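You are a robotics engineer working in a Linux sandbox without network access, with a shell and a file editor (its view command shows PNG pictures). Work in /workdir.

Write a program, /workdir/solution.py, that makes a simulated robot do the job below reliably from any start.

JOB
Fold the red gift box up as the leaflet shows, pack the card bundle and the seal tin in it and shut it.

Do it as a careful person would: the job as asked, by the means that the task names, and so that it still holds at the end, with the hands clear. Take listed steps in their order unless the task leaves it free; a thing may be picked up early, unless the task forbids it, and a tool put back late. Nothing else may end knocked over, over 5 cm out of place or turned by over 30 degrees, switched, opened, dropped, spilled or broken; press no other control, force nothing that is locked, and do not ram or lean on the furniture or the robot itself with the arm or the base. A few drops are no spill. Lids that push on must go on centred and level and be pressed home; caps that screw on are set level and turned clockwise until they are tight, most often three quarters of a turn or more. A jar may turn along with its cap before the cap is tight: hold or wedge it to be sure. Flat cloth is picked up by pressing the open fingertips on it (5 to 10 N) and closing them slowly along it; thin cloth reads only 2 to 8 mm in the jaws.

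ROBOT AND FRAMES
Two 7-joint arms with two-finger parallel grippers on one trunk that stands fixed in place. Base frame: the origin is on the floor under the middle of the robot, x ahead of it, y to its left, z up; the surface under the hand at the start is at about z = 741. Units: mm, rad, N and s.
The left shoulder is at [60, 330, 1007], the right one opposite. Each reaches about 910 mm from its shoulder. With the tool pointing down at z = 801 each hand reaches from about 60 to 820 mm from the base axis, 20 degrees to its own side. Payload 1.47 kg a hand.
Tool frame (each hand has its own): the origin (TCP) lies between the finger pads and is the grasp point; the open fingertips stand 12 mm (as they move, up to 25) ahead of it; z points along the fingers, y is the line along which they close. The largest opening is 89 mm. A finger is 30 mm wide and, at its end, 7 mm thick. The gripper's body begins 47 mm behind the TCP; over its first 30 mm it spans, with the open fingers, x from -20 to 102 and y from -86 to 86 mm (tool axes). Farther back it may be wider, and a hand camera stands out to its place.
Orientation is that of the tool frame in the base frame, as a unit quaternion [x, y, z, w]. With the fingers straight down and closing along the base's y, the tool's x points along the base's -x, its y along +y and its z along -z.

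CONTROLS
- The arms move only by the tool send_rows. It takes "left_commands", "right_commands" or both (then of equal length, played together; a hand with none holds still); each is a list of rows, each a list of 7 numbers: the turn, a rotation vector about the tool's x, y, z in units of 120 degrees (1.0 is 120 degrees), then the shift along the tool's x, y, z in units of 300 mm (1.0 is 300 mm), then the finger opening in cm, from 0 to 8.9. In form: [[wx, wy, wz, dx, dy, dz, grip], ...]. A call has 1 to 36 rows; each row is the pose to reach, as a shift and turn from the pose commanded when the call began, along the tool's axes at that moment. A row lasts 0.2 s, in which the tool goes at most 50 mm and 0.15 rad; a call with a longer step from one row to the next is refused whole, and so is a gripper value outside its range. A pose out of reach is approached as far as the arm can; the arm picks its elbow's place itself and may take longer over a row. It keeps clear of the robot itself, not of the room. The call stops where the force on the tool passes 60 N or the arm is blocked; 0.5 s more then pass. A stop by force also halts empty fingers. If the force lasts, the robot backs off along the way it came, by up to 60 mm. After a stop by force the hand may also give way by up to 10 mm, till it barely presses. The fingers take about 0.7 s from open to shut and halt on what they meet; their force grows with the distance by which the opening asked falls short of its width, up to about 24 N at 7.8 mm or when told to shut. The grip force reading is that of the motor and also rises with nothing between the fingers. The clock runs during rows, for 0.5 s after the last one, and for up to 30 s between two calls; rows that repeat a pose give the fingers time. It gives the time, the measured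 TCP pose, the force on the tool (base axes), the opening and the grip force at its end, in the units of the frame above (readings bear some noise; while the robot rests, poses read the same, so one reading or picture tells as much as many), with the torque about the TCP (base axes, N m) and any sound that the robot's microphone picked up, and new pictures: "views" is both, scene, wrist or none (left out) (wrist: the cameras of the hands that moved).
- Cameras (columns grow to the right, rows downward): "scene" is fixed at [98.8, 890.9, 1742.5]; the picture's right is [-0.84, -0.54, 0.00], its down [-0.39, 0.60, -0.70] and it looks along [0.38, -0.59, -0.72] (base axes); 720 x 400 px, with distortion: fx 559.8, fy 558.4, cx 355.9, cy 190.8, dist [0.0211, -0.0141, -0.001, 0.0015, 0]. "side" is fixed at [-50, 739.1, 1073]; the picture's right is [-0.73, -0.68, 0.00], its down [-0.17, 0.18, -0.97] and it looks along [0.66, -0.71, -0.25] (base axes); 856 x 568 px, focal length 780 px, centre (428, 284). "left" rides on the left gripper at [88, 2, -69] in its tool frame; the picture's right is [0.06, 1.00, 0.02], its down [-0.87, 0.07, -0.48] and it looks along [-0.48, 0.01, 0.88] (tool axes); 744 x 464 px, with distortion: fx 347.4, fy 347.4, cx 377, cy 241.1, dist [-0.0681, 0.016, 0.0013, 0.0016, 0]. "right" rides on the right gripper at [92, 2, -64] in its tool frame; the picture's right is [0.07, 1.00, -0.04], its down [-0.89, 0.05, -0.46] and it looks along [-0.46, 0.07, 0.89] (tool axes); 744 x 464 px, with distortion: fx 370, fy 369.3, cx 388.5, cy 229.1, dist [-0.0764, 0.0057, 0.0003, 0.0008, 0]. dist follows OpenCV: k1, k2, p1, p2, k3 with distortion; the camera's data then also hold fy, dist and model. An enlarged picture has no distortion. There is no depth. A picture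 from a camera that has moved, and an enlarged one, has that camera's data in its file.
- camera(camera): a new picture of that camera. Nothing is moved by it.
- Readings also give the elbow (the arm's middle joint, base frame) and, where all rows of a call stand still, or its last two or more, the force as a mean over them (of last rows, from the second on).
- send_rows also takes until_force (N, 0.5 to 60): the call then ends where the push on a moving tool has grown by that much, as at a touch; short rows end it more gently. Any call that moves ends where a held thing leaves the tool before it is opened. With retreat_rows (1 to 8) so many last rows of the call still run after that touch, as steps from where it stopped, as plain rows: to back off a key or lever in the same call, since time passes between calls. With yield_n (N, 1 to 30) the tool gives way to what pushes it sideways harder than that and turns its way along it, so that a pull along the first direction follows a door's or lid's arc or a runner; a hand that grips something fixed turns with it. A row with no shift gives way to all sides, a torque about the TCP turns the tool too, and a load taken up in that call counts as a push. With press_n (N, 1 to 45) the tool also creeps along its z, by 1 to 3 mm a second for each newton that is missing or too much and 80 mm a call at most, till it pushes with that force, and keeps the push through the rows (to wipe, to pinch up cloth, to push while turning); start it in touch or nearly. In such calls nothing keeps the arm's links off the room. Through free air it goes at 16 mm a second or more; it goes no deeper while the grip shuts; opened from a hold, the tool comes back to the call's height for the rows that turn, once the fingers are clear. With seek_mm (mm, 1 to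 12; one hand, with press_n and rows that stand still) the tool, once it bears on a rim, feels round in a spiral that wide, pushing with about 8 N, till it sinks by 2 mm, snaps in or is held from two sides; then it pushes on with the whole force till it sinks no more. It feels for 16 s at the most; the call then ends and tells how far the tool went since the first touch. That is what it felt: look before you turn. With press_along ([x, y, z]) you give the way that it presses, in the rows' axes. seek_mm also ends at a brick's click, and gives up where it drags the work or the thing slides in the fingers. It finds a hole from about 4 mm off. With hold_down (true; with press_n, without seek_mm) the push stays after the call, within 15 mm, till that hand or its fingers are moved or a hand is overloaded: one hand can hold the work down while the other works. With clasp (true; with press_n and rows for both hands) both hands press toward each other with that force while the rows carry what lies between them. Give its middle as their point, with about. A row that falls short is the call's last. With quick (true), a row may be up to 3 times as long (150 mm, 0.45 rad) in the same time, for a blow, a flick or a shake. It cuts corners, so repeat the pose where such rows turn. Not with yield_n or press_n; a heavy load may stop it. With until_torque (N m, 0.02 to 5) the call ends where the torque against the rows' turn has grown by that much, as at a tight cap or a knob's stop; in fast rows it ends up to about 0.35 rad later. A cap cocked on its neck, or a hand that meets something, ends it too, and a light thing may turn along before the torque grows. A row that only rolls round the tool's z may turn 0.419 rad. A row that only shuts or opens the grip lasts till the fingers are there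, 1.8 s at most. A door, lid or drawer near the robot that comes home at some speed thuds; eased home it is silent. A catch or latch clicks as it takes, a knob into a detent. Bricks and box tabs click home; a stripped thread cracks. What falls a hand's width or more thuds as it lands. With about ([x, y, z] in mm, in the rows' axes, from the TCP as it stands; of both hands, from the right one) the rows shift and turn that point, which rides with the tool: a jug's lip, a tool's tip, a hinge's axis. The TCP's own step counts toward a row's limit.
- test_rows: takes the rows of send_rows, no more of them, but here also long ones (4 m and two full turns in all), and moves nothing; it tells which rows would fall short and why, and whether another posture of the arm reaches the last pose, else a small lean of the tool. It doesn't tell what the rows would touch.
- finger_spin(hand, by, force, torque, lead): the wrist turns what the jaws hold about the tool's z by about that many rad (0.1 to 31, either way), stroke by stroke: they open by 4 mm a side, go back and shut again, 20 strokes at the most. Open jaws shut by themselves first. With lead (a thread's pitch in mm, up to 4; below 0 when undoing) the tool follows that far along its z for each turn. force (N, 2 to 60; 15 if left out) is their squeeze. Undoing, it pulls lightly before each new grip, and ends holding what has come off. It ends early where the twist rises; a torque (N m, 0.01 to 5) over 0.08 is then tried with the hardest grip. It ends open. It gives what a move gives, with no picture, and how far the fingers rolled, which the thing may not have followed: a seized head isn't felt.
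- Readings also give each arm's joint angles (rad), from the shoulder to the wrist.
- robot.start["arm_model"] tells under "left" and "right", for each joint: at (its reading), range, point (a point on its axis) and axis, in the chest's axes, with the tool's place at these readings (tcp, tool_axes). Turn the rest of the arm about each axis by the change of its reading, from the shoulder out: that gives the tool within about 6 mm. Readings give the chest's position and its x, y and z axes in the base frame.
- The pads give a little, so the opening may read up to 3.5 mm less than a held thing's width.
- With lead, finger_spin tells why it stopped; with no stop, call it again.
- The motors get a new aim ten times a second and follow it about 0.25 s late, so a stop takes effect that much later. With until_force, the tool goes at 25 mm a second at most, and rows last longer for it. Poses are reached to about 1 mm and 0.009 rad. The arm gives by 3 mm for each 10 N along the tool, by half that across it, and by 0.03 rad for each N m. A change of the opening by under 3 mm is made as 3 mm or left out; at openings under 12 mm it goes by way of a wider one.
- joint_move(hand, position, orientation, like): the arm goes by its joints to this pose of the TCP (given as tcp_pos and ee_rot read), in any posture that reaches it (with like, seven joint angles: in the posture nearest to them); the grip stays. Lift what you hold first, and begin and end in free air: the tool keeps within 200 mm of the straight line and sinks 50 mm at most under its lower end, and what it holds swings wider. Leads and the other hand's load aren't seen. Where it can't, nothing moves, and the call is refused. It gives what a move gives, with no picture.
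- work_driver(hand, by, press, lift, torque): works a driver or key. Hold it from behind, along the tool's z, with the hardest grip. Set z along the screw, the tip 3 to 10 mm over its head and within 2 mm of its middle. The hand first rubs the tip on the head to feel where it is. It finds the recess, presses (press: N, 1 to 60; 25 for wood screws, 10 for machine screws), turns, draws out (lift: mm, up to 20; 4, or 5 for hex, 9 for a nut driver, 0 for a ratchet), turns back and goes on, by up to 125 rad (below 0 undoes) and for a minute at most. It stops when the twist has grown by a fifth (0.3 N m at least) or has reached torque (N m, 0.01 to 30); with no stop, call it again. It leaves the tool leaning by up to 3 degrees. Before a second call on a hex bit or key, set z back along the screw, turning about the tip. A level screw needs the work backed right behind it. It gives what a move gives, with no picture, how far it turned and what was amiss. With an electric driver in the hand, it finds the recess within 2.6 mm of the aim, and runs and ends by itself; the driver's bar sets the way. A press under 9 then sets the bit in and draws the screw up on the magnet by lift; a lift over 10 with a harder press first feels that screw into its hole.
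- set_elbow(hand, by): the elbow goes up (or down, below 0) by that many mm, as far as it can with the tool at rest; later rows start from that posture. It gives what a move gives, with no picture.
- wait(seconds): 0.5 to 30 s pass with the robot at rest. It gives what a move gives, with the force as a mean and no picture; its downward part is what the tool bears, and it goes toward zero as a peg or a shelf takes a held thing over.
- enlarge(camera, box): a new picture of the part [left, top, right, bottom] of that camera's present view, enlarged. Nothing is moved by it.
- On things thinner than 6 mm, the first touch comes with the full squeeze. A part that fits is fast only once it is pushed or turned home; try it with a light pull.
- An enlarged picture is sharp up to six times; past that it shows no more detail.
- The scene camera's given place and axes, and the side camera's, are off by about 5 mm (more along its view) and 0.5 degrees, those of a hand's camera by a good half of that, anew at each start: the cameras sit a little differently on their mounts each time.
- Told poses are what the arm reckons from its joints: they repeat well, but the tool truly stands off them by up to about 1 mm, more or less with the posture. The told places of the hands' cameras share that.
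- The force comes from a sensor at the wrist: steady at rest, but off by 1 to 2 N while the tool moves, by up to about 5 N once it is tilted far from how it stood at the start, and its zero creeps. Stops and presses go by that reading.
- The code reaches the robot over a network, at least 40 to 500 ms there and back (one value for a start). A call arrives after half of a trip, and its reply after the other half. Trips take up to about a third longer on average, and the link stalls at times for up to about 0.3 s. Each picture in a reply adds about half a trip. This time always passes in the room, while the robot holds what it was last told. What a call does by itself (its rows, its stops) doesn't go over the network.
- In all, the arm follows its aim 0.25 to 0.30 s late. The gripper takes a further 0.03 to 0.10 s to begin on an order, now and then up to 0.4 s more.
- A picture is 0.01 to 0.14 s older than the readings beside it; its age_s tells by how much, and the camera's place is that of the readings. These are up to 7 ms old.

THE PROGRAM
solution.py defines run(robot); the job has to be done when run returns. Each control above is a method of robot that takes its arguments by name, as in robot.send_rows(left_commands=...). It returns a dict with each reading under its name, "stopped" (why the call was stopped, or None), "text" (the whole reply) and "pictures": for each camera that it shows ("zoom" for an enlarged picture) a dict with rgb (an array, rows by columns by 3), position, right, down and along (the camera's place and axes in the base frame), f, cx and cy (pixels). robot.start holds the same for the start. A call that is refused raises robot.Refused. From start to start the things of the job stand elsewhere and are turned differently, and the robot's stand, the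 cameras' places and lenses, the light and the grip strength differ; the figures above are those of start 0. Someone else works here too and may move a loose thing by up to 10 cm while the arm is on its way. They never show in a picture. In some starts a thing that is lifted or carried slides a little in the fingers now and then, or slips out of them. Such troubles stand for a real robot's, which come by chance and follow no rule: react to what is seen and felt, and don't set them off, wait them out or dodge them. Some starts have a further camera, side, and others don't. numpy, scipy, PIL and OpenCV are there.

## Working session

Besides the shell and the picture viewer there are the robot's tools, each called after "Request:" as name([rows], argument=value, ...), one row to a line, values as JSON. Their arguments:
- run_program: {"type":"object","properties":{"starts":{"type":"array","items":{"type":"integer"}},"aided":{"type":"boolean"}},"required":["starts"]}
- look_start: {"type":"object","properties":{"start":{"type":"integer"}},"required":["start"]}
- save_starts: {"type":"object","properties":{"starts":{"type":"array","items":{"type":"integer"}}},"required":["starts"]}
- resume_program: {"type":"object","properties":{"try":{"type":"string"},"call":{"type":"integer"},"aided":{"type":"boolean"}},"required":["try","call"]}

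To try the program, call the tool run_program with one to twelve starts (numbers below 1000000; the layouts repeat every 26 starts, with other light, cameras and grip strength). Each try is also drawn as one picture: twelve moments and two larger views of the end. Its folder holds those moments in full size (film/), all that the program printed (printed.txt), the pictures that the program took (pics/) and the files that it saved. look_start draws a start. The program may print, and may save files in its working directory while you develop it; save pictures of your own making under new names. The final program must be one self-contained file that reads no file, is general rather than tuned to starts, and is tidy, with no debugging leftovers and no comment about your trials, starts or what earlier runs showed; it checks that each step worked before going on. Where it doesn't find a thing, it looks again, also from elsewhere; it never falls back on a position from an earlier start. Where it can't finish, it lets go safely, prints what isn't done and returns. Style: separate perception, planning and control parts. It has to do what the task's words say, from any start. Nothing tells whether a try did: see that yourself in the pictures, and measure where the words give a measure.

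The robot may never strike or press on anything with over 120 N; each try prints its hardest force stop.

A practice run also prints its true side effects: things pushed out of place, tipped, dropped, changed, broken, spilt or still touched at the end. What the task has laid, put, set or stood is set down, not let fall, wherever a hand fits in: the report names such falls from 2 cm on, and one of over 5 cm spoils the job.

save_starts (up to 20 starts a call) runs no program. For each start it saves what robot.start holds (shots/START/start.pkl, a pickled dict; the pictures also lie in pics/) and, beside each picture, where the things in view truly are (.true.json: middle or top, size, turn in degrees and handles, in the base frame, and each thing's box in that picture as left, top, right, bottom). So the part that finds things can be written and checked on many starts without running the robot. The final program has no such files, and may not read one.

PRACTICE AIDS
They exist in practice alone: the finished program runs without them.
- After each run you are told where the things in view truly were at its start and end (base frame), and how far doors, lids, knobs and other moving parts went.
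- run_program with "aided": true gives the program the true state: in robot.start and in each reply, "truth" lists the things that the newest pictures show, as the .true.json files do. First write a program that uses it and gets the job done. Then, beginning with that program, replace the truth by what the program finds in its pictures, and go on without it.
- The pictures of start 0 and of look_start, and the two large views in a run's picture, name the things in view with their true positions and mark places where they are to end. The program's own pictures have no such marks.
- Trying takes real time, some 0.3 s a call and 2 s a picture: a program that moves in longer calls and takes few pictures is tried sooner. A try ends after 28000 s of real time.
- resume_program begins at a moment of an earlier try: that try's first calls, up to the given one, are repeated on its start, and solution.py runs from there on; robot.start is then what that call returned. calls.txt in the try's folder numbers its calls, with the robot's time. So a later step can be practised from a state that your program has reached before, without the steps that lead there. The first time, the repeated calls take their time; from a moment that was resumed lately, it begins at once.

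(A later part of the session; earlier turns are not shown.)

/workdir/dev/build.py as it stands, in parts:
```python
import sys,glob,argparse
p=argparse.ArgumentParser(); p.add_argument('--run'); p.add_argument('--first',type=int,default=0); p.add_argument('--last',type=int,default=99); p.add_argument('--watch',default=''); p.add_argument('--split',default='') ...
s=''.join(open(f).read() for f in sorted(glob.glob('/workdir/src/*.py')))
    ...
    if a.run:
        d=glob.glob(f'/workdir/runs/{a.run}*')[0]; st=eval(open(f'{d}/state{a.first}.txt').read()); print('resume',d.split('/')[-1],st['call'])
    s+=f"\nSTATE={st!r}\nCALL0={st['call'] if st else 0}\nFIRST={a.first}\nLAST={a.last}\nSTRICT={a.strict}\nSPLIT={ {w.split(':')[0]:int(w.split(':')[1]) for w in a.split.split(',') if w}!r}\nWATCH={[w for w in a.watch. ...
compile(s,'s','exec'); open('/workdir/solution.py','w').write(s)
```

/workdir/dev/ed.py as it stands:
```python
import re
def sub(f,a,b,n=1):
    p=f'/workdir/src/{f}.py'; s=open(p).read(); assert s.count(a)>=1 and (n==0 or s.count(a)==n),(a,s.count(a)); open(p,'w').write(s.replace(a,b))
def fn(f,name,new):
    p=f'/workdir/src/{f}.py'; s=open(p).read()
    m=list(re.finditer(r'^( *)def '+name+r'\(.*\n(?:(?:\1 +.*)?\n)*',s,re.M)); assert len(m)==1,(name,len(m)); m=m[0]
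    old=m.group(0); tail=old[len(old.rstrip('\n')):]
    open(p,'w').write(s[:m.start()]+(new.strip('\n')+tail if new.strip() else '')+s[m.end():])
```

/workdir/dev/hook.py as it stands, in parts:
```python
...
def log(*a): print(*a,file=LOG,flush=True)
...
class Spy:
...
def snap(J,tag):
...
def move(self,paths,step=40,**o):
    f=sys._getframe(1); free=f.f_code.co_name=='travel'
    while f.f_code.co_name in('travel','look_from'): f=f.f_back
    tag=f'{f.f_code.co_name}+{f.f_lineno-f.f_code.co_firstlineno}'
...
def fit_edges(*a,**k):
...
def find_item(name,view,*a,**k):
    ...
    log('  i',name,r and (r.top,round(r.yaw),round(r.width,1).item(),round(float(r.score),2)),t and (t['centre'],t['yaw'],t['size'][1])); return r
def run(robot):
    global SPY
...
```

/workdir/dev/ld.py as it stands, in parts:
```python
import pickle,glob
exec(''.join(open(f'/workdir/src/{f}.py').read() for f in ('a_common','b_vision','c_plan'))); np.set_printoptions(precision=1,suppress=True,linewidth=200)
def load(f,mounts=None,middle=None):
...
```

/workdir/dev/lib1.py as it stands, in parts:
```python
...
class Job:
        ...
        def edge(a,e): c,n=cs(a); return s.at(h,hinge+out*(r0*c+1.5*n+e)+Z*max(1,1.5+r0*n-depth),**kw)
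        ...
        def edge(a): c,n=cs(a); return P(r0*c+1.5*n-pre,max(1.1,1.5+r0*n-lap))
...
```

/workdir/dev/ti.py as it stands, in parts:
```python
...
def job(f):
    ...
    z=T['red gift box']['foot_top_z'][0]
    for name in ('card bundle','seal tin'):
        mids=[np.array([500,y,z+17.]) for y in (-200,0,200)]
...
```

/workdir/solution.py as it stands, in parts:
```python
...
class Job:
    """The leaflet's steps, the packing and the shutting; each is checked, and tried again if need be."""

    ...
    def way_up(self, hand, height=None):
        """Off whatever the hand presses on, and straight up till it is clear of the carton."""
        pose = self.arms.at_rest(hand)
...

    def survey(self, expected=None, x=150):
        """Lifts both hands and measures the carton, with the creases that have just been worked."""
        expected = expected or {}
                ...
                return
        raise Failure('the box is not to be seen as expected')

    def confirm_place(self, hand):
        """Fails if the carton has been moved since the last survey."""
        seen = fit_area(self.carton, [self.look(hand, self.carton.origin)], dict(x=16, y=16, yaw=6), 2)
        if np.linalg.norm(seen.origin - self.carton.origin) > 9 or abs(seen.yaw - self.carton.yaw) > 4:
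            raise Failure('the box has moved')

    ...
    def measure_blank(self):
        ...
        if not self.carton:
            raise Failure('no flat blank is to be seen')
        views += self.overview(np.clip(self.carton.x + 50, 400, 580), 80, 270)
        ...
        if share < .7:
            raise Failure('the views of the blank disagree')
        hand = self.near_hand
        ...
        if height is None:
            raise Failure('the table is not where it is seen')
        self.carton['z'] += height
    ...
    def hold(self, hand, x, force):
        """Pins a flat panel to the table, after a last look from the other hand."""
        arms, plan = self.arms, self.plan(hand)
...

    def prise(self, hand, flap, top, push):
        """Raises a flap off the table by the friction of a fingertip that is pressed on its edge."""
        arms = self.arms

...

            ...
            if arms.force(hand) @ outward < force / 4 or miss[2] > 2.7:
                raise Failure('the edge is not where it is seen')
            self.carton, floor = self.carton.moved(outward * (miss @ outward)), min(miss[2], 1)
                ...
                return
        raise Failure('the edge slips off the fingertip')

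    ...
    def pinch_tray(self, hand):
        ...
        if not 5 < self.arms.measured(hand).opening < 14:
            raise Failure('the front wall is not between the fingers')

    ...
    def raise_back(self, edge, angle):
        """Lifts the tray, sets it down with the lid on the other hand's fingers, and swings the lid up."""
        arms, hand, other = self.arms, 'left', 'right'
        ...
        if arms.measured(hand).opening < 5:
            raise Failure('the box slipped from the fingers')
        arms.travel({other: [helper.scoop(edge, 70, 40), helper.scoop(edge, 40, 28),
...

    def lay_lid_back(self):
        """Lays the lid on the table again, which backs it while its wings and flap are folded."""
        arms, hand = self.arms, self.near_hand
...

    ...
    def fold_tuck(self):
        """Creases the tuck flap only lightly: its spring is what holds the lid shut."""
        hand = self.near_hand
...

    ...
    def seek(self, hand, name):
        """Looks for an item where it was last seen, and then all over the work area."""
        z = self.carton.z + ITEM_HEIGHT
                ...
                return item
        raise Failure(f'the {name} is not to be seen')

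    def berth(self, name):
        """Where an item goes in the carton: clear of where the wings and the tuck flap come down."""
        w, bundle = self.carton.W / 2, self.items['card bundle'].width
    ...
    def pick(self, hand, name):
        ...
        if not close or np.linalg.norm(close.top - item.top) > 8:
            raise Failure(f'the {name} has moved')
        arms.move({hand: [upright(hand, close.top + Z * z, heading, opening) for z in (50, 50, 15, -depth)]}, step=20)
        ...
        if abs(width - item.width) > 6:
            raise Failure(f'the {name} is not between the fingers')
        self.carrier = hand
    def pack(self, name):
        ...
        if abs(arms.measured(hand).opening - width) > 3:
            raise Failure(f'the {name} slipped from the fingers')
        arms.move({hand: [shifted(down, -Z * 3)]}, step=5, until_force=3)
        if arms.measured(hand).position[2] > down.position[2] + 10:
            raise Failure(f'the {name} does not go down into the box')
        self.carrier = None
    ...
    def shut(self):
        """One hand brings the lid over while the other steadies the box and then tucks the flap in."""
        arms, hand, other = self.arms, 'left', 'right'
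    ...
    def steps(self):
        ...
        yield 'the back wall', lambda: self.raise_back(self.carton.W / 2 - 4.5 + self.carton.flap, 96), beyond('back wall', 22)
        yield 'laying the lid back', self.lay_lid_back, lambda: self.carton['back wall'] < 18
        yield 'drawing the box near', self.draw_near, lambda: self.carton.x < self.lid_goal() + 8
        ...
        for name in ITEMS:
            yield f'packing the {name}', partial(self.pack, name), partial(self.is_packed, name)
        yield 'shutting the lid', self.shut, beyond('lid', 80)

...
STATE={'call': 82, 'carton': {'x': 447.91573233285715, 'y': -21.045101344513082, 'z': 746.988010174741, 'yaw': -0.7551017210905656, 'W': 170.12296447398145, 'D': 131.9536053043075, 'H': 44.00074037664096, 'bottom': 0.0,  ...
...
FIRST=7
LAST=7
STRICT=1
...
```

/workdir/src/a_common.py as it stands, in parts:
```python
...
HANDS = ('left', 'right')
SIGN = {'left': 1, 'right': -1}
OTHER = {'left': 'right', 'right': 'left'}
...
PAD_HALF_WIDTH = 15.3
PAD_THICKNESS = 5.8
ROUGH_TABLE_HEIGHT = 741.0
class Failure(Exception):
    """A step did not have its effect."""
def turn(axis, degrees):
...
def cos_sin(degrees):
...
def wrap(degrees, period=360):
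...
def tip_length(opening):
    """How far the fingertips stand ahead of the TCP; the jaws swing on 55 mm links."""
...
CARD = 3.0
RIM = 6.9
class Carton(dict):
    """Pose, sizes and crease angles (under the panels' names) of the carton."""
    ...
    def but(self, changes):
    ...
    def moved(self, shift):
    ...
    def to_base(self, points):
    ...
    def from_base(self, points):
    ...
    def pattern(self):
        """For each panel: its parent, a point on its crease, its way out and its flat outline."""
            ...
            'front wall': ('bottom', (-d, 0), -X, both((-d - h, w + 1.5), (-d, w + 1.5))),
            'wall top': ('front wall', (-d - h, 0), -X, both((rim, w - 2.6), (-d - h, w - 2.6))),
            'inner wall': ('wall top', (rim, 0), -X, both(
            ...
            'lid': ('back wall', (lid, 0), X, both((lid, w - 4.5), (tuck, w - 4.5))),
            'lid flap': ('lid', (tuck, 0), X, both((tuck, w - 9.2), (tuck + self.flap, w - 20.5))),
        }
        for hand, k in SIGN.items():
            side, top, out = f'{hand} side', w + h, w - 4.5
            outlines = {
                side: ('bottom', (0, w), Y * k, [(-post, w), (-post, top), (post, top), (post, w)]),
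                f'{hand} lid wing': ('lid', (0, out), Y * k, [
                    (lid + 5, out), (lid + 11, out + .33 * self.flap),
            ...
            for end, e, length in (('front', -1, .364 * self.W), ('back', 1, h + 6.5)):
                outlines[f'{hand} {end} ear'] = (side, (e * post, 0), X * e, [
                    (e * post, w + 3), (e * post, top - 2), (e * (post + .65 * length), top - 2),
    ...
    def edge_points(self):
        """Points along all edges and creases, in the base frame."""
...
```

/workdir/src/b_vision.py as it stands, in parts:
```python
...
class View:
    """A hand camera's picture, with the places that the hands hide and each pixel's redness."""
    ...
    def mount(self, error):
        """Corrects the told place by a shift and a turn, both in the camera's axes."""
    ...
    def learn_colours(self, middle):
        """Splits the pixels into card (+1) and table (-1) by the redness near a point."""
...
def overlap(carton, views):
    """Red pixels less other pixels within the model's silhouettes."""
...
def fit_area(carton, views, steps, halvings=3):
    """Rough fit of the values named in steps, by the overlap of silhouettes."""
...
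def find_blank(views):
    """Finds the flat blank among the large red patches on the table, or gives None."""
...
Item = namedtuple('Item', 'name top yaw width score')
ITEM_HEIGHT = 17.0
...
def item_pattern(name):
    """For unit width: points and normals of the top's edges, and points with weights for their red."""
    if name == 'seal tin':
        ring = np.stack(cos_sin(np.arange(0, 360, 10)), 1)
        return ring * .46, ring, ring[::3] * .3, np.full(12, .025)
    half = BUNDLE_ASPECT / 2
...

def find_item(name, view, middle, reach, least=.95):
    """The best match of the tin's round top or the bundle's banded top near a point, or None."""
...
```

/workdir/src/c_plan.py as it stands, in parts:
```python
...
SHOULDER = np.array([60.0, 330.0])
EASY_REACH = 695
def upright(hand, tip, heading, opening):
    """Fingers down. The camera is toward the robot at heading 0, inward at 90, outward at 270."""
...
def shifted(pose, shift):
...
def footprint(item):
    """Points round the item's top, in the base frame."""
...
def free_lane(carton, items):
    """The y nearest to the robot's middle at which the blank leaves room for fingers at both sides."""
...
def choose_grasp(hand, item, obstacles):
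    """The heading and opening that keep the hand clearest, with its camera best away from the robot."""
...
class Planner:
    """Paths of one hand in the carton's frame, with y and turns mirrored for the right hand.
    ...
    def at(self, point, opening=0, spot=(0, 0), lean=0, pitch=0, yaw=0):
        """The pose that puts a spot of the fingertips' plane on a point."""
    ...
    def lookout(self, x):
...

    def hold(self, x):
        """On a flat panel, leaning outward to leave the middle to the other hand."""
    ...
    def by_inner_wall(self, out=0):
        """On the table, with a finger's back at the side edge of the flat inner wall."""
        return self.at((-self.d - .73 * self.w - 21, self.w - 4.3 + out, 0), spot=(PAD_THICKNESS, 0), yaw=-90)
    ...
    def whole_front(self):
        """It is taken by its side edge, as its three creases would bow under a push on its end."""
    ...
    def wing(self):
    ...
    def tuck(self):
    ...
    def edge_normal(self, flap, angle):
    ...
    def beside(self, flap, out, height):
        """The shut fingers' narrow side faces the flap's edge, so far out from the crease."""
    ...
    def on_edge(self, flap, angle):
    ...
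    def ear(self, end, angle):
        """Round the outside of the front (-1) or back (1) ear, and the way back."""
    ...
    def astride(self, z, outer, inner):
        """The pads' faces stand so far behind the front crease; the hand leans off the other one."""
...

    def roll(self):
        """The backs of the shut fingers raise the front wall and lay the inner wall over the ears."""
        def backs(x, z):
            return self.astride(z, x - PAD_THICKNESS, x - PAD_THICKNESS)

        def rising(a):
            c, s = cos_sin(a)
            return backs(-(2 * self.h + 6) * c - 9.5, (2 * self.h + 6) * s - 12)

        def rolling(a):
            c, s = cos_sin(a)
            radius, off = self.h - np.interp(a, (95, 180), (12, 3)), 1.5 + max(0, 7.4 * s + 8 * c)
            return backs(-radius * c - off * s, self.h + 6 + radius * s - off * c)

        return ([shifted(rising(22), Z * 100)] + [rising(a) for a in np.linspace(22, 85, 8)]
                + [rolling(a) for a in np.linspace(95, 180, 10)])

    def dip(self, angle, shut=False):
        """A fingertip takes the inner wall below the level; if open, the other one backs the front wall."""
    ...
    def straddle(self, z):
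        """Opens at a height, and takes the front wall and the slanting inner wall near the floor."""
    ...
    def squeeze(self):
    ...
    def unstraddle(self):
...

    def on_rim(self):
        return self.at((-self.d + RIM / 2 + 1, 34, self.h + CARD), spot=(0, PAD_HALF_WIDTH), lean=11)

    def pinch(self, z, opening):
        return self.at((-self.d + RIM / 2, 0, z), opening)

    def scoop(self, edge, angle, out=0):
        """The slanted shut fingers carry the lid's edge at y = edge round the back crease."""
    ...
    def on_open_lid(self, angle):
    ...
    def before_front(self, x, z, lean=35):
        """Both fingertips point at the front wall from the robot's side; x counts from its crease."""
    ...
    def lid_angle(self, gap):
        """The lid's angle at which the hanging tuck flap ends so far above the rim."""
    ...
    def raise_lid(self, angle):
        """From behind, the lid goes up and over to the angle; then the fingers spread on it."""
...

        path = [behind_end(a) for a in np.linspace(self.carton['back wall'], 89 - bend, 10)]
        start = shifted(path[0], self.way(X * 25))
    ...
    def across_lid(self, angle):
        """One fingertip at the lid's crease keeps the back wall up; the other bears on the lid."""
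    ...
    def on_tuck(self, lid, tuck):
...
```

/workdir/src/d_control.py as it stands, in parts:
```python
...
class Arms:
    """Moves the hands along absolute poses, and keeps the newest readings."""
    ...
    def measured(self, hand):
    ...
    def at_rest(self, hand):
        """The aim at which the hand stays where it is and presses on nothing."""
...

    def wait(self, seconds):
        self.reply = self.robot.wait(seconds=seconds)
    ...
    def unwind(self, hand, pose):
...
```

```bash
cd /workdir && cp -r src /tmp/src_042 && python - <<'E'
import sys; sys.path.insert(0,'dev')
from ed import *
sub('b_vision','least=.95','least=.72')
sub('b_vision','ring * .46, ring,','ring * .445, ring,')
fn('b_vision','track','''
def fit_creases(carton, views, expected):
    """Tries all angles of the creases named; where the pictures don't tell, the expected ones win."""
    def score(angles):
        return overlap(carton.but(angles), views) - 2 * sum(abs(angles[k] - expected[k]) for k in expected)

    choices = product(*[range(0, 121, 5 * len(expected)) for _ in expected])
    return carton.but(max((dict(zip(expected, angles)) for angles in choices), key=score))


def track(carton, views, expected):
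    """Finds the carton again, or gives None. Creases that are not named may have changed a little."""
    creases = [name for name in carton.pattern() if name in expected or carton[name]]
    spreads = dict(x=20, y=20, yaw=8, **{name: 8 for name in creases if name not in ('wall top', 'inner wall')})
    best, best_share = None, .45
    carton = fit_creases(carton, views, expected)
    for shift, yaw in ((12, 0), (64, 0), (64, 35), (64, -35)):
        guess = fit_area(carton.but({'yaw': carton.yaw + yaw}), views,
                         dict(x=shift, y=shift, yaw=shift / 4), 2 if shift < 20 else 4)
        guess, share = fit_edges(fit_creases(guess, views, expected), views, spreads)
        if share > best_share:
            best, best_share = guess, share
        if share > .7:
            break
    return best
''')
fn('c_plan','roll','''
    def roll(self):
        """The backs of the shut fingers raise the front wall and lay the inner wall over the ears."""
        def backs(x, z):
            return self.astride(z, x - PAD_THICKNESS, x - PAD_THICKNESS)

        def rising(a):
            c, s = cos_sin(a)
            return backs(-(2 * self.h + 6) * c - 9.5, (2 * self.h + 6) * s - np.interp(a, (40, 85), (16, 12)))

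        def rolling(a):
            c, s = cos_sin(a)
            radius, off = self.h - np.interp(a, (95, 180), (12, 3)), 1.5 + max(0, 7.4 * s + 8 * c)
            return backs(-radius * c - off * s, self.h + 6 + radius * s - off * c)

        return [rising(a) for a in np.linspace(18, 85, 14)] + [rolling(a) for a in np.linspace(95, 180, 12)]
''')
fn('c_plan','on_rim','''
    def on_rim(self):
        """As near the middle as the other hand, astride of the wall, allows."""
        return self.at((-self.d + RIM / 2 + 1, max(32, 113 - self.w), self.h + CARD),
                       spot=(0, PAD_HALF_WIDTH), lean=11)
''')
sub('c_plan','''    def hold(self, x):''','''    def aside(self, yaw=0):
        """Out of the other hand's way, and far enough from the shoulder to turn with the elbow in."""
        pose = self.at((0, 190, 235), yaw=yaw)
        return shifted(pose, X * (500 - pose.position[0]))

    def hold(self, x):''')
sub('d_control','''    def wait(self, seconds):''','''    def is_holding(self, hand):
        return self.measured(hand).opening > self.aim[hand].opening + 3.5

    def wait(self, seconds):''')
E
cat > src/e_job.py <<'E'
# ---------------------------------------------------------------------------- the job

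ITEMS = ('card bundle', 'seal tin')
OVERVIEW_HEIGHT = ROUGH_TABLE_HEIGHT + 280
GRASP_DEPTH = 11
TRIES = 5

# place gives the x at which the carton has to be; creases are the angles that the action should leave.
Step = namedtuple('Step', 'name action done place creases lookout', defaults=(None, {}, 150))


class Job:
    """The leaflet's steps, the packing and the shutting; each is checked, and tried again if need be."""

    def __init__(self, robot):
        self.robot, self.arms = robot, Arms(robot)
        self.mounts = {hand: np.zeros(6) for hand in HANDS}
        self.carton = None
        self.items = {}
        self.table_front = self.table_back = self.lane = None
        self.taken_at = {}

    def plan(self, hand):
        return Planner(self.carton, hand)

    @property
    def near_hand(self):
        return 'left' if self.carton.y > 0 else 'right'

    # Looking

    def look(self, hand, middle):
        view = View({**self.arms.reply, **self.robot.camera(camera=hand)}, hand)
        view.mount(self.mounts[hand])
        view.learn_colours(middle)
        return view

    def look_from(self, paths, middle):
        self.arms.travel(paths)
        return [self.look(hand, middle) for hand in paths]

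    def way_up(self, hand, height=None):
        """Off whatever the hand presses on, and straight up till it is clear of the carton."""
        pose = self.arms.at_rest(hand)
        if height is None:
            height = self.carton.edge_points()[:, 2].max() + 20
        rise = max(0, height + tip_length(pose.opening) - pose.position[2])
        return [pose, shifted(pose, Z * min(rise, 6)), shifted(pose, Z * rise)]

    def survey(self, expected, lookout):
        """Lifts both hands and measures the carton, with the creases that have just been worked."""
        carton = self.carton = self.carton.but(expected)
        for x in (lookout, -40, 190, 60):
            views = self.look_from({hand: self.way_up(hand) + [self.plan(hand).lookout(x)] for hand in HANDS},
                                   carton.origin)
            found = track(carton, views, expected)
            if found:
                self.carton = found
                return
        raise Failure('the box is not to be seen as expected')

    def confirm_place(self, hand):
        """Fails if the carton has been moved since the last survey."""
        seen = fit_area(self.carton, [self.look(hand, self.carton.origin)], dict(x=16, y=16, yaw=6), 2)
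        if np.linalg.norm(seen.origin - self.carton.origin) > 9 or abs(seen.yaw - self.carton.yaw) > 4:
            raise Failure('the box has moved')

    def overview(self, x, y, heading):
        return self.look_from({hand: [upright(hand, (x, SIGN[hand] * y, OVERVIEW_HEIGHT), heading, 89)]
                               for hand in HANDS}, np.array([500, 0, ROUGH_TABLE_HEIGHT]))

    def measure_blank(self, offset):
        """Finds the blank, the items and the cameras' mounting errors from four sides; feels for the table."""
        arms = self.arms
        arms.travel({hand: self.way_up(hand, OVERVIEW_HEIGHT) for hand in HANDS})
        for hand in HANDS:
            arms.unwind(hand, upright(hand, (450, SIGN[hand] * 190, OVERVIEW_HEIGHT + 40), 0, 89))
        views = self.overview(380 + offset, 110, 0)
        item_views = self.overview(480 + offset, 200, 90)
        views += self.overview(590, 130 + offset, 180)
        carton = find_blank(views)
        if not carton:
            raise Failure('no flat blank is to be seen')
        views += self.overview(np.clip(carton.x + 50, 400, 580), 80, 270)
        spreads = dict(x=30, y=30, yaw=10, W=15, D=10, H=5)
        self.carton, share = fit_edges(carton, views, dict(spreads, z=15), self.mounts)
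        if share < .7:
            raise Failure('the views of the blank disagree')
        self.feel_table()
        self.carton, _ = fit_edges(self.carton, views, spreads, self.mounts)
        xs = self.carton.edge_points()[:, 0]
        self.table_front, self.table_back = xs.min(), xs.max()
        for name, view in product(ITEMS, item_views + views[:4]):
            view.mount(self.mounts[view.hand])
            middle = np.array([self.carton.x, SIGN[view.hand] * 230, self.carton.z + ITEM_HEIGHT])
            best = self.items[name].score if name in self.items else 0
            item = find_item(name, view, middle, 220) if best < .85 else None
            if item and item.score > best:
                self.items[name] = item
        self.lane = free_lane(self.carton, self.items.values())
        self.survey({}, 150)

    def feel_table(self):
        arms, hand = self.arms, self.near_hand
        touch = upright(hand, self.carton.origin + Z * CARD, 270, 0)
        aside = shifted(arms.aim[OTHER[hand]], -SIGN[hand] * Y * 90)
        arms.travel({hand: [shifted(touch, Z * 100), shifted(touch, Z * 12)], OTHER[hand]: [aside]})
        height = arms.feel(hand, touch, 12)
        if height is None:
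            raise Failure('the table is not where it is seen')
        self.carton['z'] += height
        self.confirm_place(OTHER[hand])

    # Placing the carton

    def flat_place(self):
        """The x at which the blank lies wholly on the part of the table that it has shown to be free."""
        carton = self.carton
        front = carton.D / 2 + 2 * carton.H + RIM
        back = carton.D / 2 + carton.H + carton.lid_length + carton.flap
        return max(self.table_front + 3 + front, min(430, self.table_back - back))

    def lid_place(self):
        """The x at which the tuck flap is within reach; the light tray may overhang for that."""
        plan = Planner(self.carton.but(dict(x=0, y=abs(self.lane), yaw=0)), 'left')
        x, y, _ = plan.beside(plan.tuck(), self.carton.flap + 8, 0).position
        farthest = SHOULDER[0] + np.sqrt(EASY_REACH ** 2 - (SHOULDER[1] - y) ** 2) - x
        return np.clip(farthest, self.table_front - 60 + plan.d, self.packing_place())

    def packing_place(self):
        return max(np.clip(self.last_place(), 435, 470), self.last_place() - 45)

    def last_place(self):
        return self.table_front + 25 + self.carton.D / 2

    def is_astray(self, x):
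        return abs(self.carton.x - x) > 12 or abs(self.carton.y - self.lane) > 12 or abs(self.carton.yaw) > 6.5

    def bring_to(self, x):
        goal = self.carton.but(dict(x=x, y=self.lane, yaw=0))
        if self.carton['inner wall']:
            self.pinch_tray('left', 25)
            self.carton = goal
            self.arms.move({'left': [self.plan('left').pinch(25.5, 0)]}, step=10)
            self.release_tray('left', 25)
        else:
            self.slide_blank(goal)

    def slide_blank(self, goal):
        """Two fingertips guide the blank by the edges of its inner wall."""
        carton, arms = self.carton, self.arms
        shift, swing = goal.origin - carton.origin, np.clip(wrap(-carton.yaw), -70, 70)
        stages = [carton.moved(shift * u).but({'yaw': carton.yaw + swing * u}) for u in (0, *np.linspace(0, 1, 12))]

        def guiding(hand, stage):
            plan = Planner(stage, hand)
            return arms.pushing(hand, plan.by_inner_wall(), plan.way((0, -2.5, -1.5)))

        arms.travel({hand: [shifted(self.plan(hand).by_inner_wall(6), Z * 110)] for hand in HANDS})
        self.confirm_place('left')
        arms.travel({hand: [shifted(self.plan(hand).by_inner_wall(6), Z * 6)] for hand in HANDS})
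        arms.move({hand: [self.plan(hand).by_inner_wall(6)] * 2 + [guiding(hand, stage) for stage in stages]
                   for hand in HANDS}, step=7)
        self.carton = stages[-1]
        arms.move({hand: [self.plan(hand).by_inner_wall(4)] for hand in HANDS}, step=3)

    def pinch_tray(self, hand, z):
        arms, plan = self.arms, self.plan(hand)
        arms.travel({hand: [plan.pinch(190, 30), plan.pinch(plan.h + 15, 30)],
                     OTHER[hand]: [self.plan(OTHER[hand]).lookout(140)]})
        self.confirm_place(OTHER[hand])
        arms.move({hand: [plan.pinch(z, 30)] * 2 + [plan.pinch(z, 0)] * 2}, step=25)
        if not 5 < arms.measured(hand).opening < 14:
            raise Failure('the front wall is not between the fingers')

    def release_tray(self, hand, z):
        plan = self.plan(hand)
        self.arms.move({hand: [plan.pinch(z, 0)] + [plan.pinch(z, 30)] * 3 + [plan.pinch(100, 30)]})

    # Folding

    def hold(self, hand, x, force):
        """Pins a flat panel to the table, after a last look from the other hand."""
        arms, pose = self.arms, self.plan(hand).hold(x)
        arms.travel({hand: [shifted(pose, Z * 150), shifted(pose, Z * 70)]})
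        self.confirm_place(OTHER[hand])
        arms.move({hand: [shifted(pose, Z * 8), pose, arms.pushing(hand, pose, -Z * force)]}, step=25)

    def prise(self, hand, flap, top, push):
        """Raises a flap off the table by the friction of a fingertip that is pressed on its edge."""
        arms = self.arms

        def bearing(angle, force, out=0):
            plan = Planner(self.carton.moved(Z * floor), hand)
            way, down = plan.edge_normal(flap, angle), 0 if angle else 2
            return arms.pushing(hand, shifted(plan.on_edge(flap, angle), way * out), -way * force - Z * down)

        floor, outward = 0, self.plan(hand).edge_normal(flap, 0)
        start = shifted(self.plan(hand).on_edge(flap, 0), outward * 8)
        arms.travel({hand: [shifted(start, Z * z) for z in (110, 60, 6)]})
        for force in push + np.array([0, 2.5, 5]):
            arms.move({hand: [bearing(4, 0, 8), bearing(0, 0, 8), bearing(0, 0), bearing(0, force)]}, step=4)
            miss = arms.measured(hand).position - self.plan(hand).on_edge(flap, 0).position
            if arms.force(hand) @ outward < force / 4 or miss[2] > 2.7:
                raise Failure('the edge is not where it is seen')
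            self.carton, floor = self.carton.moved(outward * (miss @ outward)), min(miss[2], 1)
            arms.move({hand: [bearing(angle, force) for angle in top * np.linspace(0, 1, top // 4) ** 1.5]})
            held = arms.force(hand) @ self.plan(hand).edge_normal(flap, top) > 1.8
            arms.move({hand: [bearing(.8 * top, force), bearing(.6 * top, .6 * force), bearing(.5 * top, 0),
                              bearing(.5 * top, 0, 10)]}, step=15)
            if held:
                return
        raise Failure('the edge slips off the fingertip')

    def crease(self, hand, paths, seconds):
        """Holds a panel bent well past its angle for a while, since card springs back."""
        there, back = paths
        self.arms.move({hand: there})
        self.arms.wait(seconds)
        self.arms.move({hand: back})

    def fold_flap(self, hand, name, flap, angle, seconds):
        if self.carton[name] < 14:
            self.prise(hand, flap, 60, 15)
        else:
            self.arms.travel({hand: [self.plan(hand).beside(flap, flap.length + 7, 80)]})
        self.crease(hand, self.plan(hand).fold(flap, angle), seconds)

    def fold_side(self, hand):
        self.hold(OTHER[hand], 0, 32)
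        self.fold_flap(hand, f'{hand} side', self.plan(hand).side(), 150, 8)

    def fold_ear(self, hand, end):
        self.hold(OTHER[hand], -end * 8, 14)
        self.crease(hand, self.plan(hand).ear(end, 157), 2)

    def lift_front(self):
        hand = self.near_hand
        self.hold(OTHER[hand], 40 - self.carton.D / 2, 36)
        self.prise(hand, self.plan(hand).whole_front(), 80, 9)

    def roll_front(self):
        """One hand rolls the inner wall over the ears; the other takes it down, till both straddle it."""
        arms, hand, other = self.arms, self.near_hand, OTHER[self.near_hand]
        plan, helper = self.plan(hand), self.plan(other)
        self.hold(hand, plan.d - 15, 20)
        roll = helper.roll()
        arms.travel({other: [shifted(roll[0], Z * z) for z in (110, 70, 0)]})
        arms.move({other: roll})
        if arms.force(other)[2] < 1.2:
            raise Failure('the front wall slipped off the fingers')
        arms.travel({hand: self.way_up(hand, self.carton.z + plan.h + 35)
                     + [shifted(plan.dip(0), Z * z) for z in (35, 35, 16)]})
        arms.move({hand: [plan.dip(a) for a in range(0, 66, 5)],
                   other: [helper.dip(a, shut=True) for a in range(0, 26, 5)]}, step=5)
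        arms.move({other: self.way_up(other, self.carton.z + plan.h + 22) + helper.straddle(plan.h + 14)}, step=15)
        arms.move({hand: plan.straddle(.42 * plan.h + 3)}, step=15)
        self.lock_front(hand, other)

    def lock_front(self, hand, other):
        """Both hands squeeze the inner wall upright; a push on the rim then clicks its two tabs home."""
        arms, plan, helper = self.arms, self.plan(hand), self.plan(other)
        rim, clicks = helper.on_rim(), arms.clicks
        for again in (False, True):
            if again:
                arms.move({other: helper.straddle(plan.h + 14)}, step=15)
            arms.move({hand: plan.squeeze(), other: helper.squeeze()})
            if not 6 < arms.measured(hand).opening < 14:
                raise Failure('the front wall is not between the fingers')
            arms.travel({other: helper.unstraddle() + [shifted(rim, Z * z) for z in (20, 20, 20, 10)]})
            arms.move({other: [rim, arms.pushing(other, rim, -Z * 20)]}, step=3)
            arms.move({hand: [plan.astride(6, -3, RIM + 3)] * 3})
            arms.move({other: [arms.pushing(other, rim, -Z * 38)] * 6}, step=3)
            arms.move({other: [rim, shifted(rim, Z * 8), helper.astride(plan.h + 25, 0, 0)]}, step=15)
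            if arms.clicks >= clicks + 2:
                break
        arms.move({hand: plan.unstraddle()})

    def raise_back(self, edge, angle):
        """Lifts the tray, sets it down with the lid on the other hand's fingers, and swings the lid up."""
        arms, hand, other = self.arms, 'left', 'right'
        self.pinch_tray(hand, 14)
        start = self.plan(hand)
        self.carton = self.carton.but(dict(x=self.packing_place(), y=self.lane, yaw=0))
        plan, helper = self.plan(hand), self.plan(other)
        self.taken_at = {hand: plan.pinch(14, 0)}
        arms.move({hand: [start.pinch(15, 0), start.pinch(45, 0), plan.pinch(72, 0)]}, step=12)
        if not arms.is_holding(hand):
            raise Failure('the box slipped from the fingers')
        arms.travel({other: [helper.scoop(edge, 70, 40), helper.scoop(edge, 40, 28),
                             helper.scoop(edge, 21, 28), helper.scoop(edge, 21)]})
        arms.move({hand: [plan.pinch(z, 0) for z in (20, 14, 12)]}, step=12)
        self.taken_at = {}
        self.crease(other, ([helper.scoop(edge, a) for a in np.linspace(21, angle, 14)],
                            [helper.scoop(edge, a) for a in np.linspace(angle, 30, 8)]
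                            + [helper.scoop(edge, 30, 28), shifted(helper.scoop(edge, 50, 30), Z * 60)]), 1.5)
        self.release_tray(hand, 14)

    def lay_lid_back(self):
        """Lays the lid on the table again, which backs it while its wings and flap are folded."""
        arms, hand = self.arms, self.near_hand
        plan = self.plan(hand)
        self.hold(OTHER[hand], -10, 12)
        arms.move({hand: [plan.on_open_lid(a) for a in (70, *np.linspace(55, 0, 12))]})
        self.crease(hand, ([arms.pushing(hand, plan.on_open_lid(0), -Z * 15)],
                           [plan.on_open_lid(a) for a in (0, 5, 10, 15, 25)]), 4)

    def fold_wing(self, hand):
        flap = self.plan(hand).wing()
        self.hold(OTHER[hand], flap.crease[0], 32)
        self.fold_flap(hand, f'{hand} lid wing', flap, 155, 4)

    def fold_tuck(self):
        """Creases the tuck flap only lightly: its spring is what holds the lid shut."""
        hand = self.near_hand
        plan = self.plan(hand)
        self.hold(OTHER[hand], plan.d + plan.h + .33 * self.carton.lid_length, 32)
        self.fold_flap(hand, 'lid flap', plan.tuck(), 108, .5)

    # Packing

    def seek(self, hand, name):
        """Looks for an item where it was last seen, and then all over the work area."""
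        z = self.carton.z + ITEM_HEIGHT
        places = [self.items.pop(name).top] if name in self.items else []
        places += [np.array([x, SIGN[hand] * y, z]) for y in (230, 40) for x in (420, 580)]
        for heading, place in product((180, 270), places):
            tip = place + turn(Z, SIGN[hand] * heading) @ X * -25 + Z * 235
            tip[0] = min(tip[0], 660)
            view, = self.look_from({hand: self.way_up(hand) + [upright(hand, tip, heading, 89)]}, place)
            item = find_item(name, view, place, 170)
            if item:
                self.items[name] = item
                return item
        raise Failure(f'the {name} is not to be seen')

    def pick(self, name):
        """Takes an item by its sides with the hand on its side of the carton, and gives that hand."""
        arms = self.arms
        side = self.items[name].top[1] - self.carton.y if name in self.items else self.berth(name)[1]
        hand, other = HANDS if side > 0 else HANDS[::-1]
        arms.travel({other: [self.plan(other).aside()]})
        item = self.seek(hand, name)
        others = [footprint(thing) for thing in self.items.values() if thing.name != name]
        heading, opening = choose_grasp(hand, item, np.vstack([self.carton.edge_points(), *others]))
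        view, = self.look_from({hand: [upright(hand, item.top + Z * z, heading, 89) for z in (170, 90)]}, item.top)
        close = find_item(name, view, item.top, 12, .55)
        if not close or np.linalg.norm(close.top - item.top) > 8:
            raise Failure(f'the {name} has moved')
        way_down = [upright(hand, close.top + Z * z, heading, opening) for z in (50, 50, 15, -GRASP_DEPTH)]
        arms.travel({hand: way_down[:-1]}, step=20)
        if arms.move({hand: way_down[-1:]}, step=5, until_force=5):
            raise Failure(f'the fingers do not get round the {name}')
        arms.move({hand: [way_down[-1]._replace(opening=close.width - 13)]})
        if not arms.is_holding(hand) or arms.measured(hand).opening > close.width + 9:
            raise Failure(f'the {name} is not between the fingers')
        self.taken_at = {hand: arms.aim[hand]}
        return hand

    def berth(self, name):
        """Where an item goes in the carton: clear of where the wings and the tuck flap come down."""
        w = self.carton.W / 2
        return np.array([4, w - 47 if name == 'card bundle' else -34, CARD])

    def pack(self, name):
        arms, carton = self.arms, self.carton
        hand = self.pick(name)
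        grip, spot = arms.aim[hand], carton.to_base(self.berth(name))
        heading = (180 if name == 'card bundle' else 270) + SIGN[hand] * carton.yaw
        down, lift = upright(hand, spot + Z * (ITEM_HEIGHT - GRASP_DEPTH), heading, grip.opening), Z * (carton.H + 12)
        arms.travel({hand: [shifted(grip, lift), shifted(grip, lift)._replace(axes=down.axes), shifted(down, lift)]},
                    step=25)
        if not arms.is_holding(hand):
            raise Failure(f'the {name} slipped from the fingers')
        self.confirm_place(OTHER[hand])
        arms.move({hand: [shifted(down, -Z * 3)]}, step=5, until_force=3)
        if arms.measured(hand).position[2] > down.position[2] + 12:
            raise Failure(f'the {name} does not go down into the box')
        self.taken_at = {}
        loose = arms.measured(hand)._replace(opening=self.items[name].width + 7)
        arms.move({hand: [loose] * 3 + [shifted(loose, lift)]}, step=25)
        self.items[name] = self.items[name]._replace(top=spot + Z * ITEM_HEIGHT)
        self.seek(hand, name)

    def is_packed(self, name):
        """The item lies within the walls, clear of the lid's flaps and of the other item's berth."""
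        if name not in self.items:
            return False
        w, d = self.carton.W / 2, self.carton.D / 2
        x, y, _ = self.carton.from_base(footprint(self.items[name])).T
        least = -9 if name == 'card bundle' else 7 - w
        return RIM + 5 - d < x.min() and x.max() < d - 4 and least < y.min() and y.max() < w - 7

    def shut(self):
        """One hand brings the lid over while the other steadies the box and then tucks the flap in."""
        arms, hand, other = self.arms, 'left', 'right'
        plan, helper = self.plan(hand), self.plan(other)
        ajar, entered = plan.lid_angle(14), plan.lid_angle(-3)
        level = plan.h - 10
        approach, path = plan.raise_lid(ajar)

        def bearing(angle):
            return arms.pushing(hand, plan.across_lid(angle), -Z * 7)

        round_about = [helper.aside(), helper.aside(-270), helper.before_front(-50, 140), helper.before_front(-35, level)]
        arms.travel({other: round_about, hand: [plan.at((120, 120, 225))]})
        self.confirm_place(hand)
        arms.travel({other: [helper.before_front(-3, level)], hand: approach}, step=30)
        arms.move({hand: path})
        arms.move({hand: [bearing(ajar)]})
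        arms.move({other: [helper.before_front(-40, level), helper.before_front(-40, plan.h + 60)]
                   + [helper.on_tuck(ajar, a) for a in np.linspace(25, 178 - ajar, 10)]})
        angles = np.linspace(ajar, entered, 5)
        arms.move({hand: [bearing(a) for a in angles], other: [helper.on_tuck(a, 178 - a) for a in angles]})
        arms.move({other: [helper.before_front(-25, plan.h + 18), helper.before_front(-25, level),
                           helper.before_front(-5, level)]})
        arms.move({hand: [bearing(a) for a in np.linspace(entered, 91, 8)]})
        arms.wait(4)
        arms.move({hand: [shifted(plan.across_lid(91), Z * z) for z in (0, 3, 6, 10, 40)]})
        onward = max(0, self.last_place() - self.carton.x)
        arms.move({other: [helper.before_front(onward - 5, level - 10)]}, step=8)
        self.carton = self.carton.moved(X * onward)
        arms.travel({other: round_about[::-1], hand: [plan.at((40, 40, 180)), plan.at((120, 120, 225))]})

    # The whole

    def let_go(self):
        """Sets down what a hand carries where it was taken, and opens fingers that hold something."""
        arms, taken_at, self.taken_at = self.arms, self.taken_at, {}
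        for hand in filter(arms.is_holding, HANDS):
            if hand in taken_at:
                up = self.way_up(hand, self.carton.z + self.carton.H + 18)
                rise = up[-1].position[2] - taken_at[hand].position[2]
                arms.move({hand: up + [shifted(taken_at[hand], Z * rise)]}, step=25)
                arms.move({hand: [taken_at[hand]]}, step=5, until_force=4)
            pose = arms.measured(hand)
            arms.move({hand: [pose._replace(opening=pose.opening + 10)] * 3})

    def steps(self):
        def fold(name, action, place, angle, least, lookout=150, **more):
            return Step(f'the {name}', action, lambda: self.carton[name] > least, place, {name: angle, **more}, lookout)

        def ears(end, way):
            return [fold(f'{hand} {end} ear', partial(self.fold_ear, hand, way), self.flat_place, 85, 55)
                    for hand in HANDS]

        w = self.carton.W / 2
        return [
            *[fold(f'{hand} side', partial(self.fold_side, hand), self.flat_place, 85, 70) for hand in HANDS],
            *ears('front', -1),
            fold('front wall', self.lift_front, self.flat_place, 35, 20),
            Step('the inner wall', self.roll_front, lambda: self.carton['inner wall'] and self.carton['front wall'] > 78,
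                 creases={'front wall': 90, 'wall top': 90, 'inner wall': 90}),
            *ears('back', 1),
            fold('back wall', partial(self.raise_back, w - 4.5 + self.carton.flap, 96), None, 40, 22, -30, lid=5),
            Step('laying the lid back', self.lay_lid_back, lambda: self.carton['back wall'] + self.carton['lid'] < 20,
                 self.packing_place, {'back wall': 10, 'lid': 0}, -30),
            *[fold(f'{hand} lid wing', partial(self.fold_wing, hand), self.lid_place, 88, 75, -10) for hand in HANDS],
            fold('lid flap', self.fold_tuck, self.lid_place, 52, 38, 250),
            fold('back wall', partial(self.raise_back, w - 3, 100), None, 40, 28, -30, lid=5),
            *[Step(f'packing the {name}', partial(self.pack, name), partial(self.is_packed, name),
                   self.packing_place, lookout=-30) for name in ITEMS],
            Step('shutting the lid', self.shut, lambda: min(self.carton['lid'], self.carton['back wall']) > 78,
                 self.packing_place, {'back wall': 90, 'lid': 90, 'lid flap': 90})]

    def find_work(self):
        for offset in (0, 50, 25):
            try:
                return self.measure_blank(offset)
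            except Failure as failure:
                print(f'Looking again: {failure}')
        raise Failure('the blank is not found')

    def carry_out(self, step):
        for _ in range(TRIES):
            if step.done():
                return
            expected = {name: self.carton[name] for name in step.creases}
            try:
                if step.place and self.is_astray(step.place()):
                    self.bring_to(step.place())
                else:
                    step.action()
                    expected = step.creases
            except Failure as failure:
                print(f'{step.name.capitalize()}: {failure}')
                self.let_go()
            self.survey(expected, step.lookout)
        if not step.done():
            raise Failure(f'{step.name} does not succeed')


def run(robot):
    job, undone = Job(robot), ['folding', 'packing', 'shutting']
    try:
        job.find_work()
        steps = job.steps()
        for i, step in enumerate(steps):
            undone = [later.name for later in steps[i:]]
            job.carry_out(step)
        print('The box is folded, packed and shut.')
    except Failure as failure:
        print(f'Stopped, as {failure}. Not done: {", ".join(undone)}.')
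E
python - <<'E'
s=open('/workdir/dev/hook.py').read()
i=s.index('def run(robot):')
s=s[:i]+'''_bring=Job.bring_to
def bring_to(self,x):
    log(' bring',round(x),round(self.lane)); _bring(self,x)
Job.bring_to=bring_to
_print=print
def print(*a,**k):
    if 'file' not in k: log(' PRINT',*a)
    _print(*a,**k)
def run(robot):
    global SPY
    SPY=s=Spy(robot); J=s.job=Job(s); t0=_time.time(); ok=False; name='find'
    try:
        if STATE:
            J.carton=Carton(STATE['carton']); J.mounts={h:np.array(v) for h,v in STATE['mounts'].items()}
            J.items={k:Item(v[0],np.array(v[1]),*v[2:]) for k,v in STATE['items'].items() if v}
            J.lane=J.carton.y
            for k,v in STATE['rest'].items(): setattr(J,k,v)
        else:
            J.find_work(); log('  dims',np.array([J.carton[k] for k in 'WDHz']),s.T.get('red gift box',{}).get('size'),s.T.get('red gift box',{}).get('foot_top_z'))
        for i,step in enumerate(J.steps(),1):
            if i<FIRST: continue
            if i>LAST: break
            name=step.name
            log(f'== {i} {name} call {s.n} t {J.arms.reply["clock"]} real {_time.time()-t0:.0f}')
            open(f'state{i}.txt','w').write(repr(dict(call=s.n,carton={k:float(v) for k,v in J.carton.items()},mounts={h:v.tolist() for h,v in J.mounts.items()},items={k:v and [v[0],v[1].tolist(),*map(float,v[2:])] for k,v in J.items.items()},rest={k:float(v) for k,v in vars(J).items() if isinstance(v,(float,np.integer))},arm_model=s.start['arm_model'])))
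            count=[0]
            def act():
                count[0]+=1
                if count[0]>1:
                    log(' RETRY',name); snap(J,'retry')
                    if STRICT and count[0]>STRICT: raise RuntimeError('retry')
                try: step.action()
                except Failure as e:
                    snap(J,'failure')
                    if 'moved' in str(e): count[0]-=1
                    elif STRICT and count[0]>=STRICT: raise RuntimeError(str(e))
                    raise
            J.carry_out(step._replace(action=act))
        ok=True
    except Exception as e:
        log(' EXC',repr(e) if isinstance(e,(RuntimeError,Failure)) else traceback.format_exc())
    if J.carton: snap(J,'end')
    log('END',ok,name,'t',J.arms.reply['clock'],f'real {_time.time()-t0:.0f}'); _print('END',ok,name); pickle.dump(DATA,open('data.pkl','wb'))
'''
s=s.replace("in('travel','look_from')","in('travel','look_from','crease')")
open('/workdir/dev/hook.py','w').write(s)
s=open('/workdir/dev/build.py').read()
s=s.replace("p.add_argument('--split'","p.add_argument('--state',type=int); p.add_argument('--extra'); p.add_argument('--split'").replace("state{a.first}.txt","state{a.state or a.first}.txt").replace("compile(s,","if a.extra: s+=open(a.extra).read()\ncompile(s,")
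open('/workdir/dev/build.py','w').write(s)
E
python dev/build.py --run 042_start3 --state 19 --first 17 --watch shut --split shut+11:1
```

```text
resume 042_start3 231
```

Request:
resume_program(try="042_start3", call=231, aided=true)

```text
start 3: the program ran to its end; ended at 593 s after 37 calls; force stops 0; side effects: none; picture: runs/044_start3/film.png
truly, at the start (base frame, mm): red gift box middle [579.0, 41.0, 735.0], turned -118.0 degrees; card bundle middle [646.0, 281.0, 741.0], turned 129.0 degrees; red gift box inside top [581.0, 40.0, 736.0], turned -118.0 degrees; seal tin middle [594.0, -235.0, 742.0], turned -80.0 degrees; red gift box inner wall middle [450.0, 111.0, 735.0], turned to -0.0 degrees (shut 90.0, open 0.0); red gift box wall top middle [474.0, 97.0, 735.0], turned to -0.0 degrees (shut 90.0, open 0.0); red gift box front wall middle [499.0, 84.0, 735.0], turned to -0.0 degrees (shut 90.0, open 0.0); red gift box left front ear middle [549.0, 175.0, 735.0], turned to -0.0 degrees (shut 90.0, open 0.0); red gift box right front ear middle [450.0, -8.0, 735.0], turned to -0.0 degrees (shut 90.0, open 0.0); red gift box left side middle [628.0, 132.0, 735.0], turned to -0.0 degrees (shut 90.0, open 0.0); red gift box right side middle [530.0, -51.0, 735.0], turned to -0.0 degrees (shut 90.0, open 0.0); red gift box right back ear middle [609.0, -94.0, 735.0], turned to 0.0 degrees (shut 90.0, open 0.0); red gift box back wall middle [659.0, -2.0, 735.0], turned to -0.0 degrees (shut 90.0, open 0.0); red gift box left back ear middle [708.0, 89.0, 735.0], turned to 0.0 degrees (shut 90.0, open 0.0); red gift box right lid wing middle [692.0, -126.0, 735.0], turned to 0.0 degrees (shut 90.0, open 0.0)
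truly, at the end (base frame, mm): red gift box middle [481.0, -9.0, 735.0], turned -90.0 degrees; seal tin middle [484.0, -44.0, 745.0], turned -155.0 degrees; red gift box left back ear middle [542.0, 43.0, 760.0], turned to 89.4 degrees (shut 90.0, open 0.0); red gift box right back ear middle [543.0, -59.0, 760.0], turned to 89.4 degrees (shut 90.0, open 0.0); red gift box back wall middle [547.0, -8.0, 760.0], turned to 87.4 degrees (shut 90.0, open 0.0); red gift box lid middle [488.0, -9.0, 785.0], turned to 92.0 degrees (shut 90.0, open 0.0); red gift box left lid wing middle [484.0, 66.0, 767.0], turned to 89.5 degrees (shut 90.0, open 0.0); red gift box right lid wing middle [485.0, -83.0, 767.0], turned to 89.7 degrees (shut 90.0, open 0.0); red gift box left side middle [480.0, 70.0, 760.0], turned to 89.5 degrees (shut 90.0, open 0.0); red gift box right side middle [481.0, -88.0, 760.0], turned to 89.4 degrees (shut 90.0, open 0.0); red gift box wall top middle [418.0, -9.0, 785.0], turned to 85.6 degrees (shut 90.0, open 0.0); red gift box lid flap middle [427.0, -9.0, 765.0], turned to 87.6 degrees (shut 90.0, open 0.0); red gift box left front ear middle [418.0, 42.0, 760.0], turned to 89.6 degrees (shut 90.0, open 0.0); red gift box inner wall middle [422.0, -9.0, 761.0], turned to 93.5 degrees (shut 90.0, open 0.0); red gift box front wall middle [415.0, -9.0, 760.0], turned to 89.4 degrees (shut 90.0, open 0.0); leaflet middle [1031.0, 155.0, 866.0], turned -84.0 degrees
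truly, parts that move: red gift box inner wall turns from 90 (shut) to 0 (open) degrees: -0 at the start, -0 to 108.9 on the way, 93.5 at the end; red gift box wall top turns from 90 (shut) to 0 (open) degrees: -0 at the start, -0 to 91.2 on the way, 85.6 at the end; red gift box front wall turns from 90 (shut) to 0 (open) degrees: -0 at the start, -0 to 90.5 on the way, 89.4 at the end; red gift box left front ear turns from 90 (shut) to 0 (open) degrees: -0 at the start, -23.5 to 153.3 on the way, 89.6 at the end; red gift box right front ear turns from 90 (shut) to 0 (open) degrees: -0 at the start, -22 to 153.4 on the way, 89.6 at the end; red gift box left side turns from 90 (shut) to 0 (open) degrees: -0 at the start, -0 to 144.5 on the way, 89.5 at the end; red gift box right side turns from 90 (shut) to 0 (open) degrees: -0 at the start, -0 to 143.9 on the way, 89.4 at the end; red gift box right back ear turns from 90 (shut) to 0 (open) degrees: 0 at the start, -21.9 to 160.2 on the way, 89.4 at the end
END False shutting the lid
```

```bash
cd /workdir && cut -c1-170 runs/044*/log.txt; python dev/show.py 044:*range\(243,270\)
```

```text
== 17 shutting the lid call 231 t 521.4 real 0
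 bring 470 -8
  . 232 pinch_tray+2 l[-62.2   0.6  64.8] F[-0.5  0.1  0.2] w30 r[140.  -74.  224.4] F[ 0.4 -0.6  0.4] w0
  > 234 pinch_tray+5 l[-62.4  -0.5  24.5] F[ 0.  -0.1  0. ] w10
  > 235 bring_to+5 l[-62.6  -0.4  24.5] F[ 0.2 -0.3  0.2] w10
  > 236 release_tray+2 l[-62.1  -0.7 100.3] F[0.3 0.  0. ] w30
  . 237 survey+4 l[149.9  74.  224.7] F[ 0.1 -0.3  0. ] w0 r[149.9 -74.2 224.7] F[-0.4  0.4  0.1] w0
 S 239 share 0.76 box[467.7  -7.7   0.3] err[-1.3 -0.7  0.3] wt=86(90) bw=40(40) l=5(5) lf=54(121) ls=90(88) llw=90(90) lfe=90(86) lbe=91(92) rs=89(73) rlw=90(91) rfe=90(
  . 241 shut+12 r[-113.4   -0.2   30.5] F[ 0.3 -0.1  0. ] w76 l[119.8 119.9 224.6] F[-0.1  0.2 -0.4] w0
  ! 243 left hand out of reach, approached as far as the arm can: row 6 (row 6: the arm is stretched; short by 19.0 mm and 0.0 rad)
  . 243 shut+14 r[-80.6  -0.1  32.4] F[-0.3 -0.2 -0.1] w76 l[216.3  13.9 168.6] F[-0.1  0.1  0.2] w0
  > 244 shut+15 l[20.7 -0.6 76. ] F[1.  0.7 2.1] w76
  # 246 box[467.7  -7.7   0.3] err[0.7 0.3 0.3] fw=89 iw=94 bw=90 l=62
  > 247 shut+16 l[21.  -0.9 75.2] F[3.2 0.5 5. ] w77
  # 248 box[467.7  -7.7   0.3] err[1.7 0.3 0.3]
  > 249 shut+17 r[-59.8   0.5  74.4] F[-4.3  0.2  2. ] w76
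  # 250 box[467.7  -7.7   0.3] err[6.7 1.3 0.3] bw=85 l=71 lf=116
  > 251 shut+20 l[16.9 -1.4 68.7] F[ 2.6 -1.   4.7] w77 r[-66.6   0.4  57.2] F[-2.5  1.   0.8] w76
  # 252 box[467.7  -7.7   0.3] err[5.7 1.3 0.3] l=78 lf=108
  > 253 shut+21 r[-84.3   0.6  31.4] F[-3.5  0.2  1.2] w76
  # 254 box[467.7  -7.7   0.3] err[4.7 0.3 0.3] bw=90 l=72 lf=98
  > 255 shut+23 l[13.6 -1.2 52.3] F[1.5 0.6 5.9] w77
  # 256 box[467.7  -7.7   0.3] err[ 3.7  1.3 -0.7] l=90 lf=90
  > 258 shut+25 l[14.  -1.4 93.4] F[ 0.6  0.1 -0.2] w76
  # 259 box[467.7  -7.7   0.3] err[2.7 1.3 0.3] bw=87
  > 260 shut+27 r[-67.1   0.2  21.7] F[0.2 0.3 0. ] w76
  # 261 box[467.7  -7.7   0.3] err[-13.3   1.3   0.3]
  . 263 shut+29 r[  15.7 -189.3  235.4] F[0.  0.1 0.1] w0 l[103.5 119.4 224.5] F[ 0.4 -0.1 -0.1] w0
  . 264 survey+4 l[149.6  74.1 224.9] F[-0.1  0.2  0. ] w0 r[149.7 -74.1 224.9] F[ 0.1  0.1 -0.3] w0
 S 266 share 0.79 box[479.9  -9.2   0.2] err[-1.1 -0.2  0.2] bw=87(123) l=92(73)
 RETRY shutting the lid
  # 267 box[479.9  -9.2   0.2] err[-1.1 -0.2  0.2]
 EXC RuntimeError('retry')
  # 268 box[479.9  -9.2   0.2] err[-1.1 -0.2  0.2]
END False shutting the lid t 590.6 real 97
```

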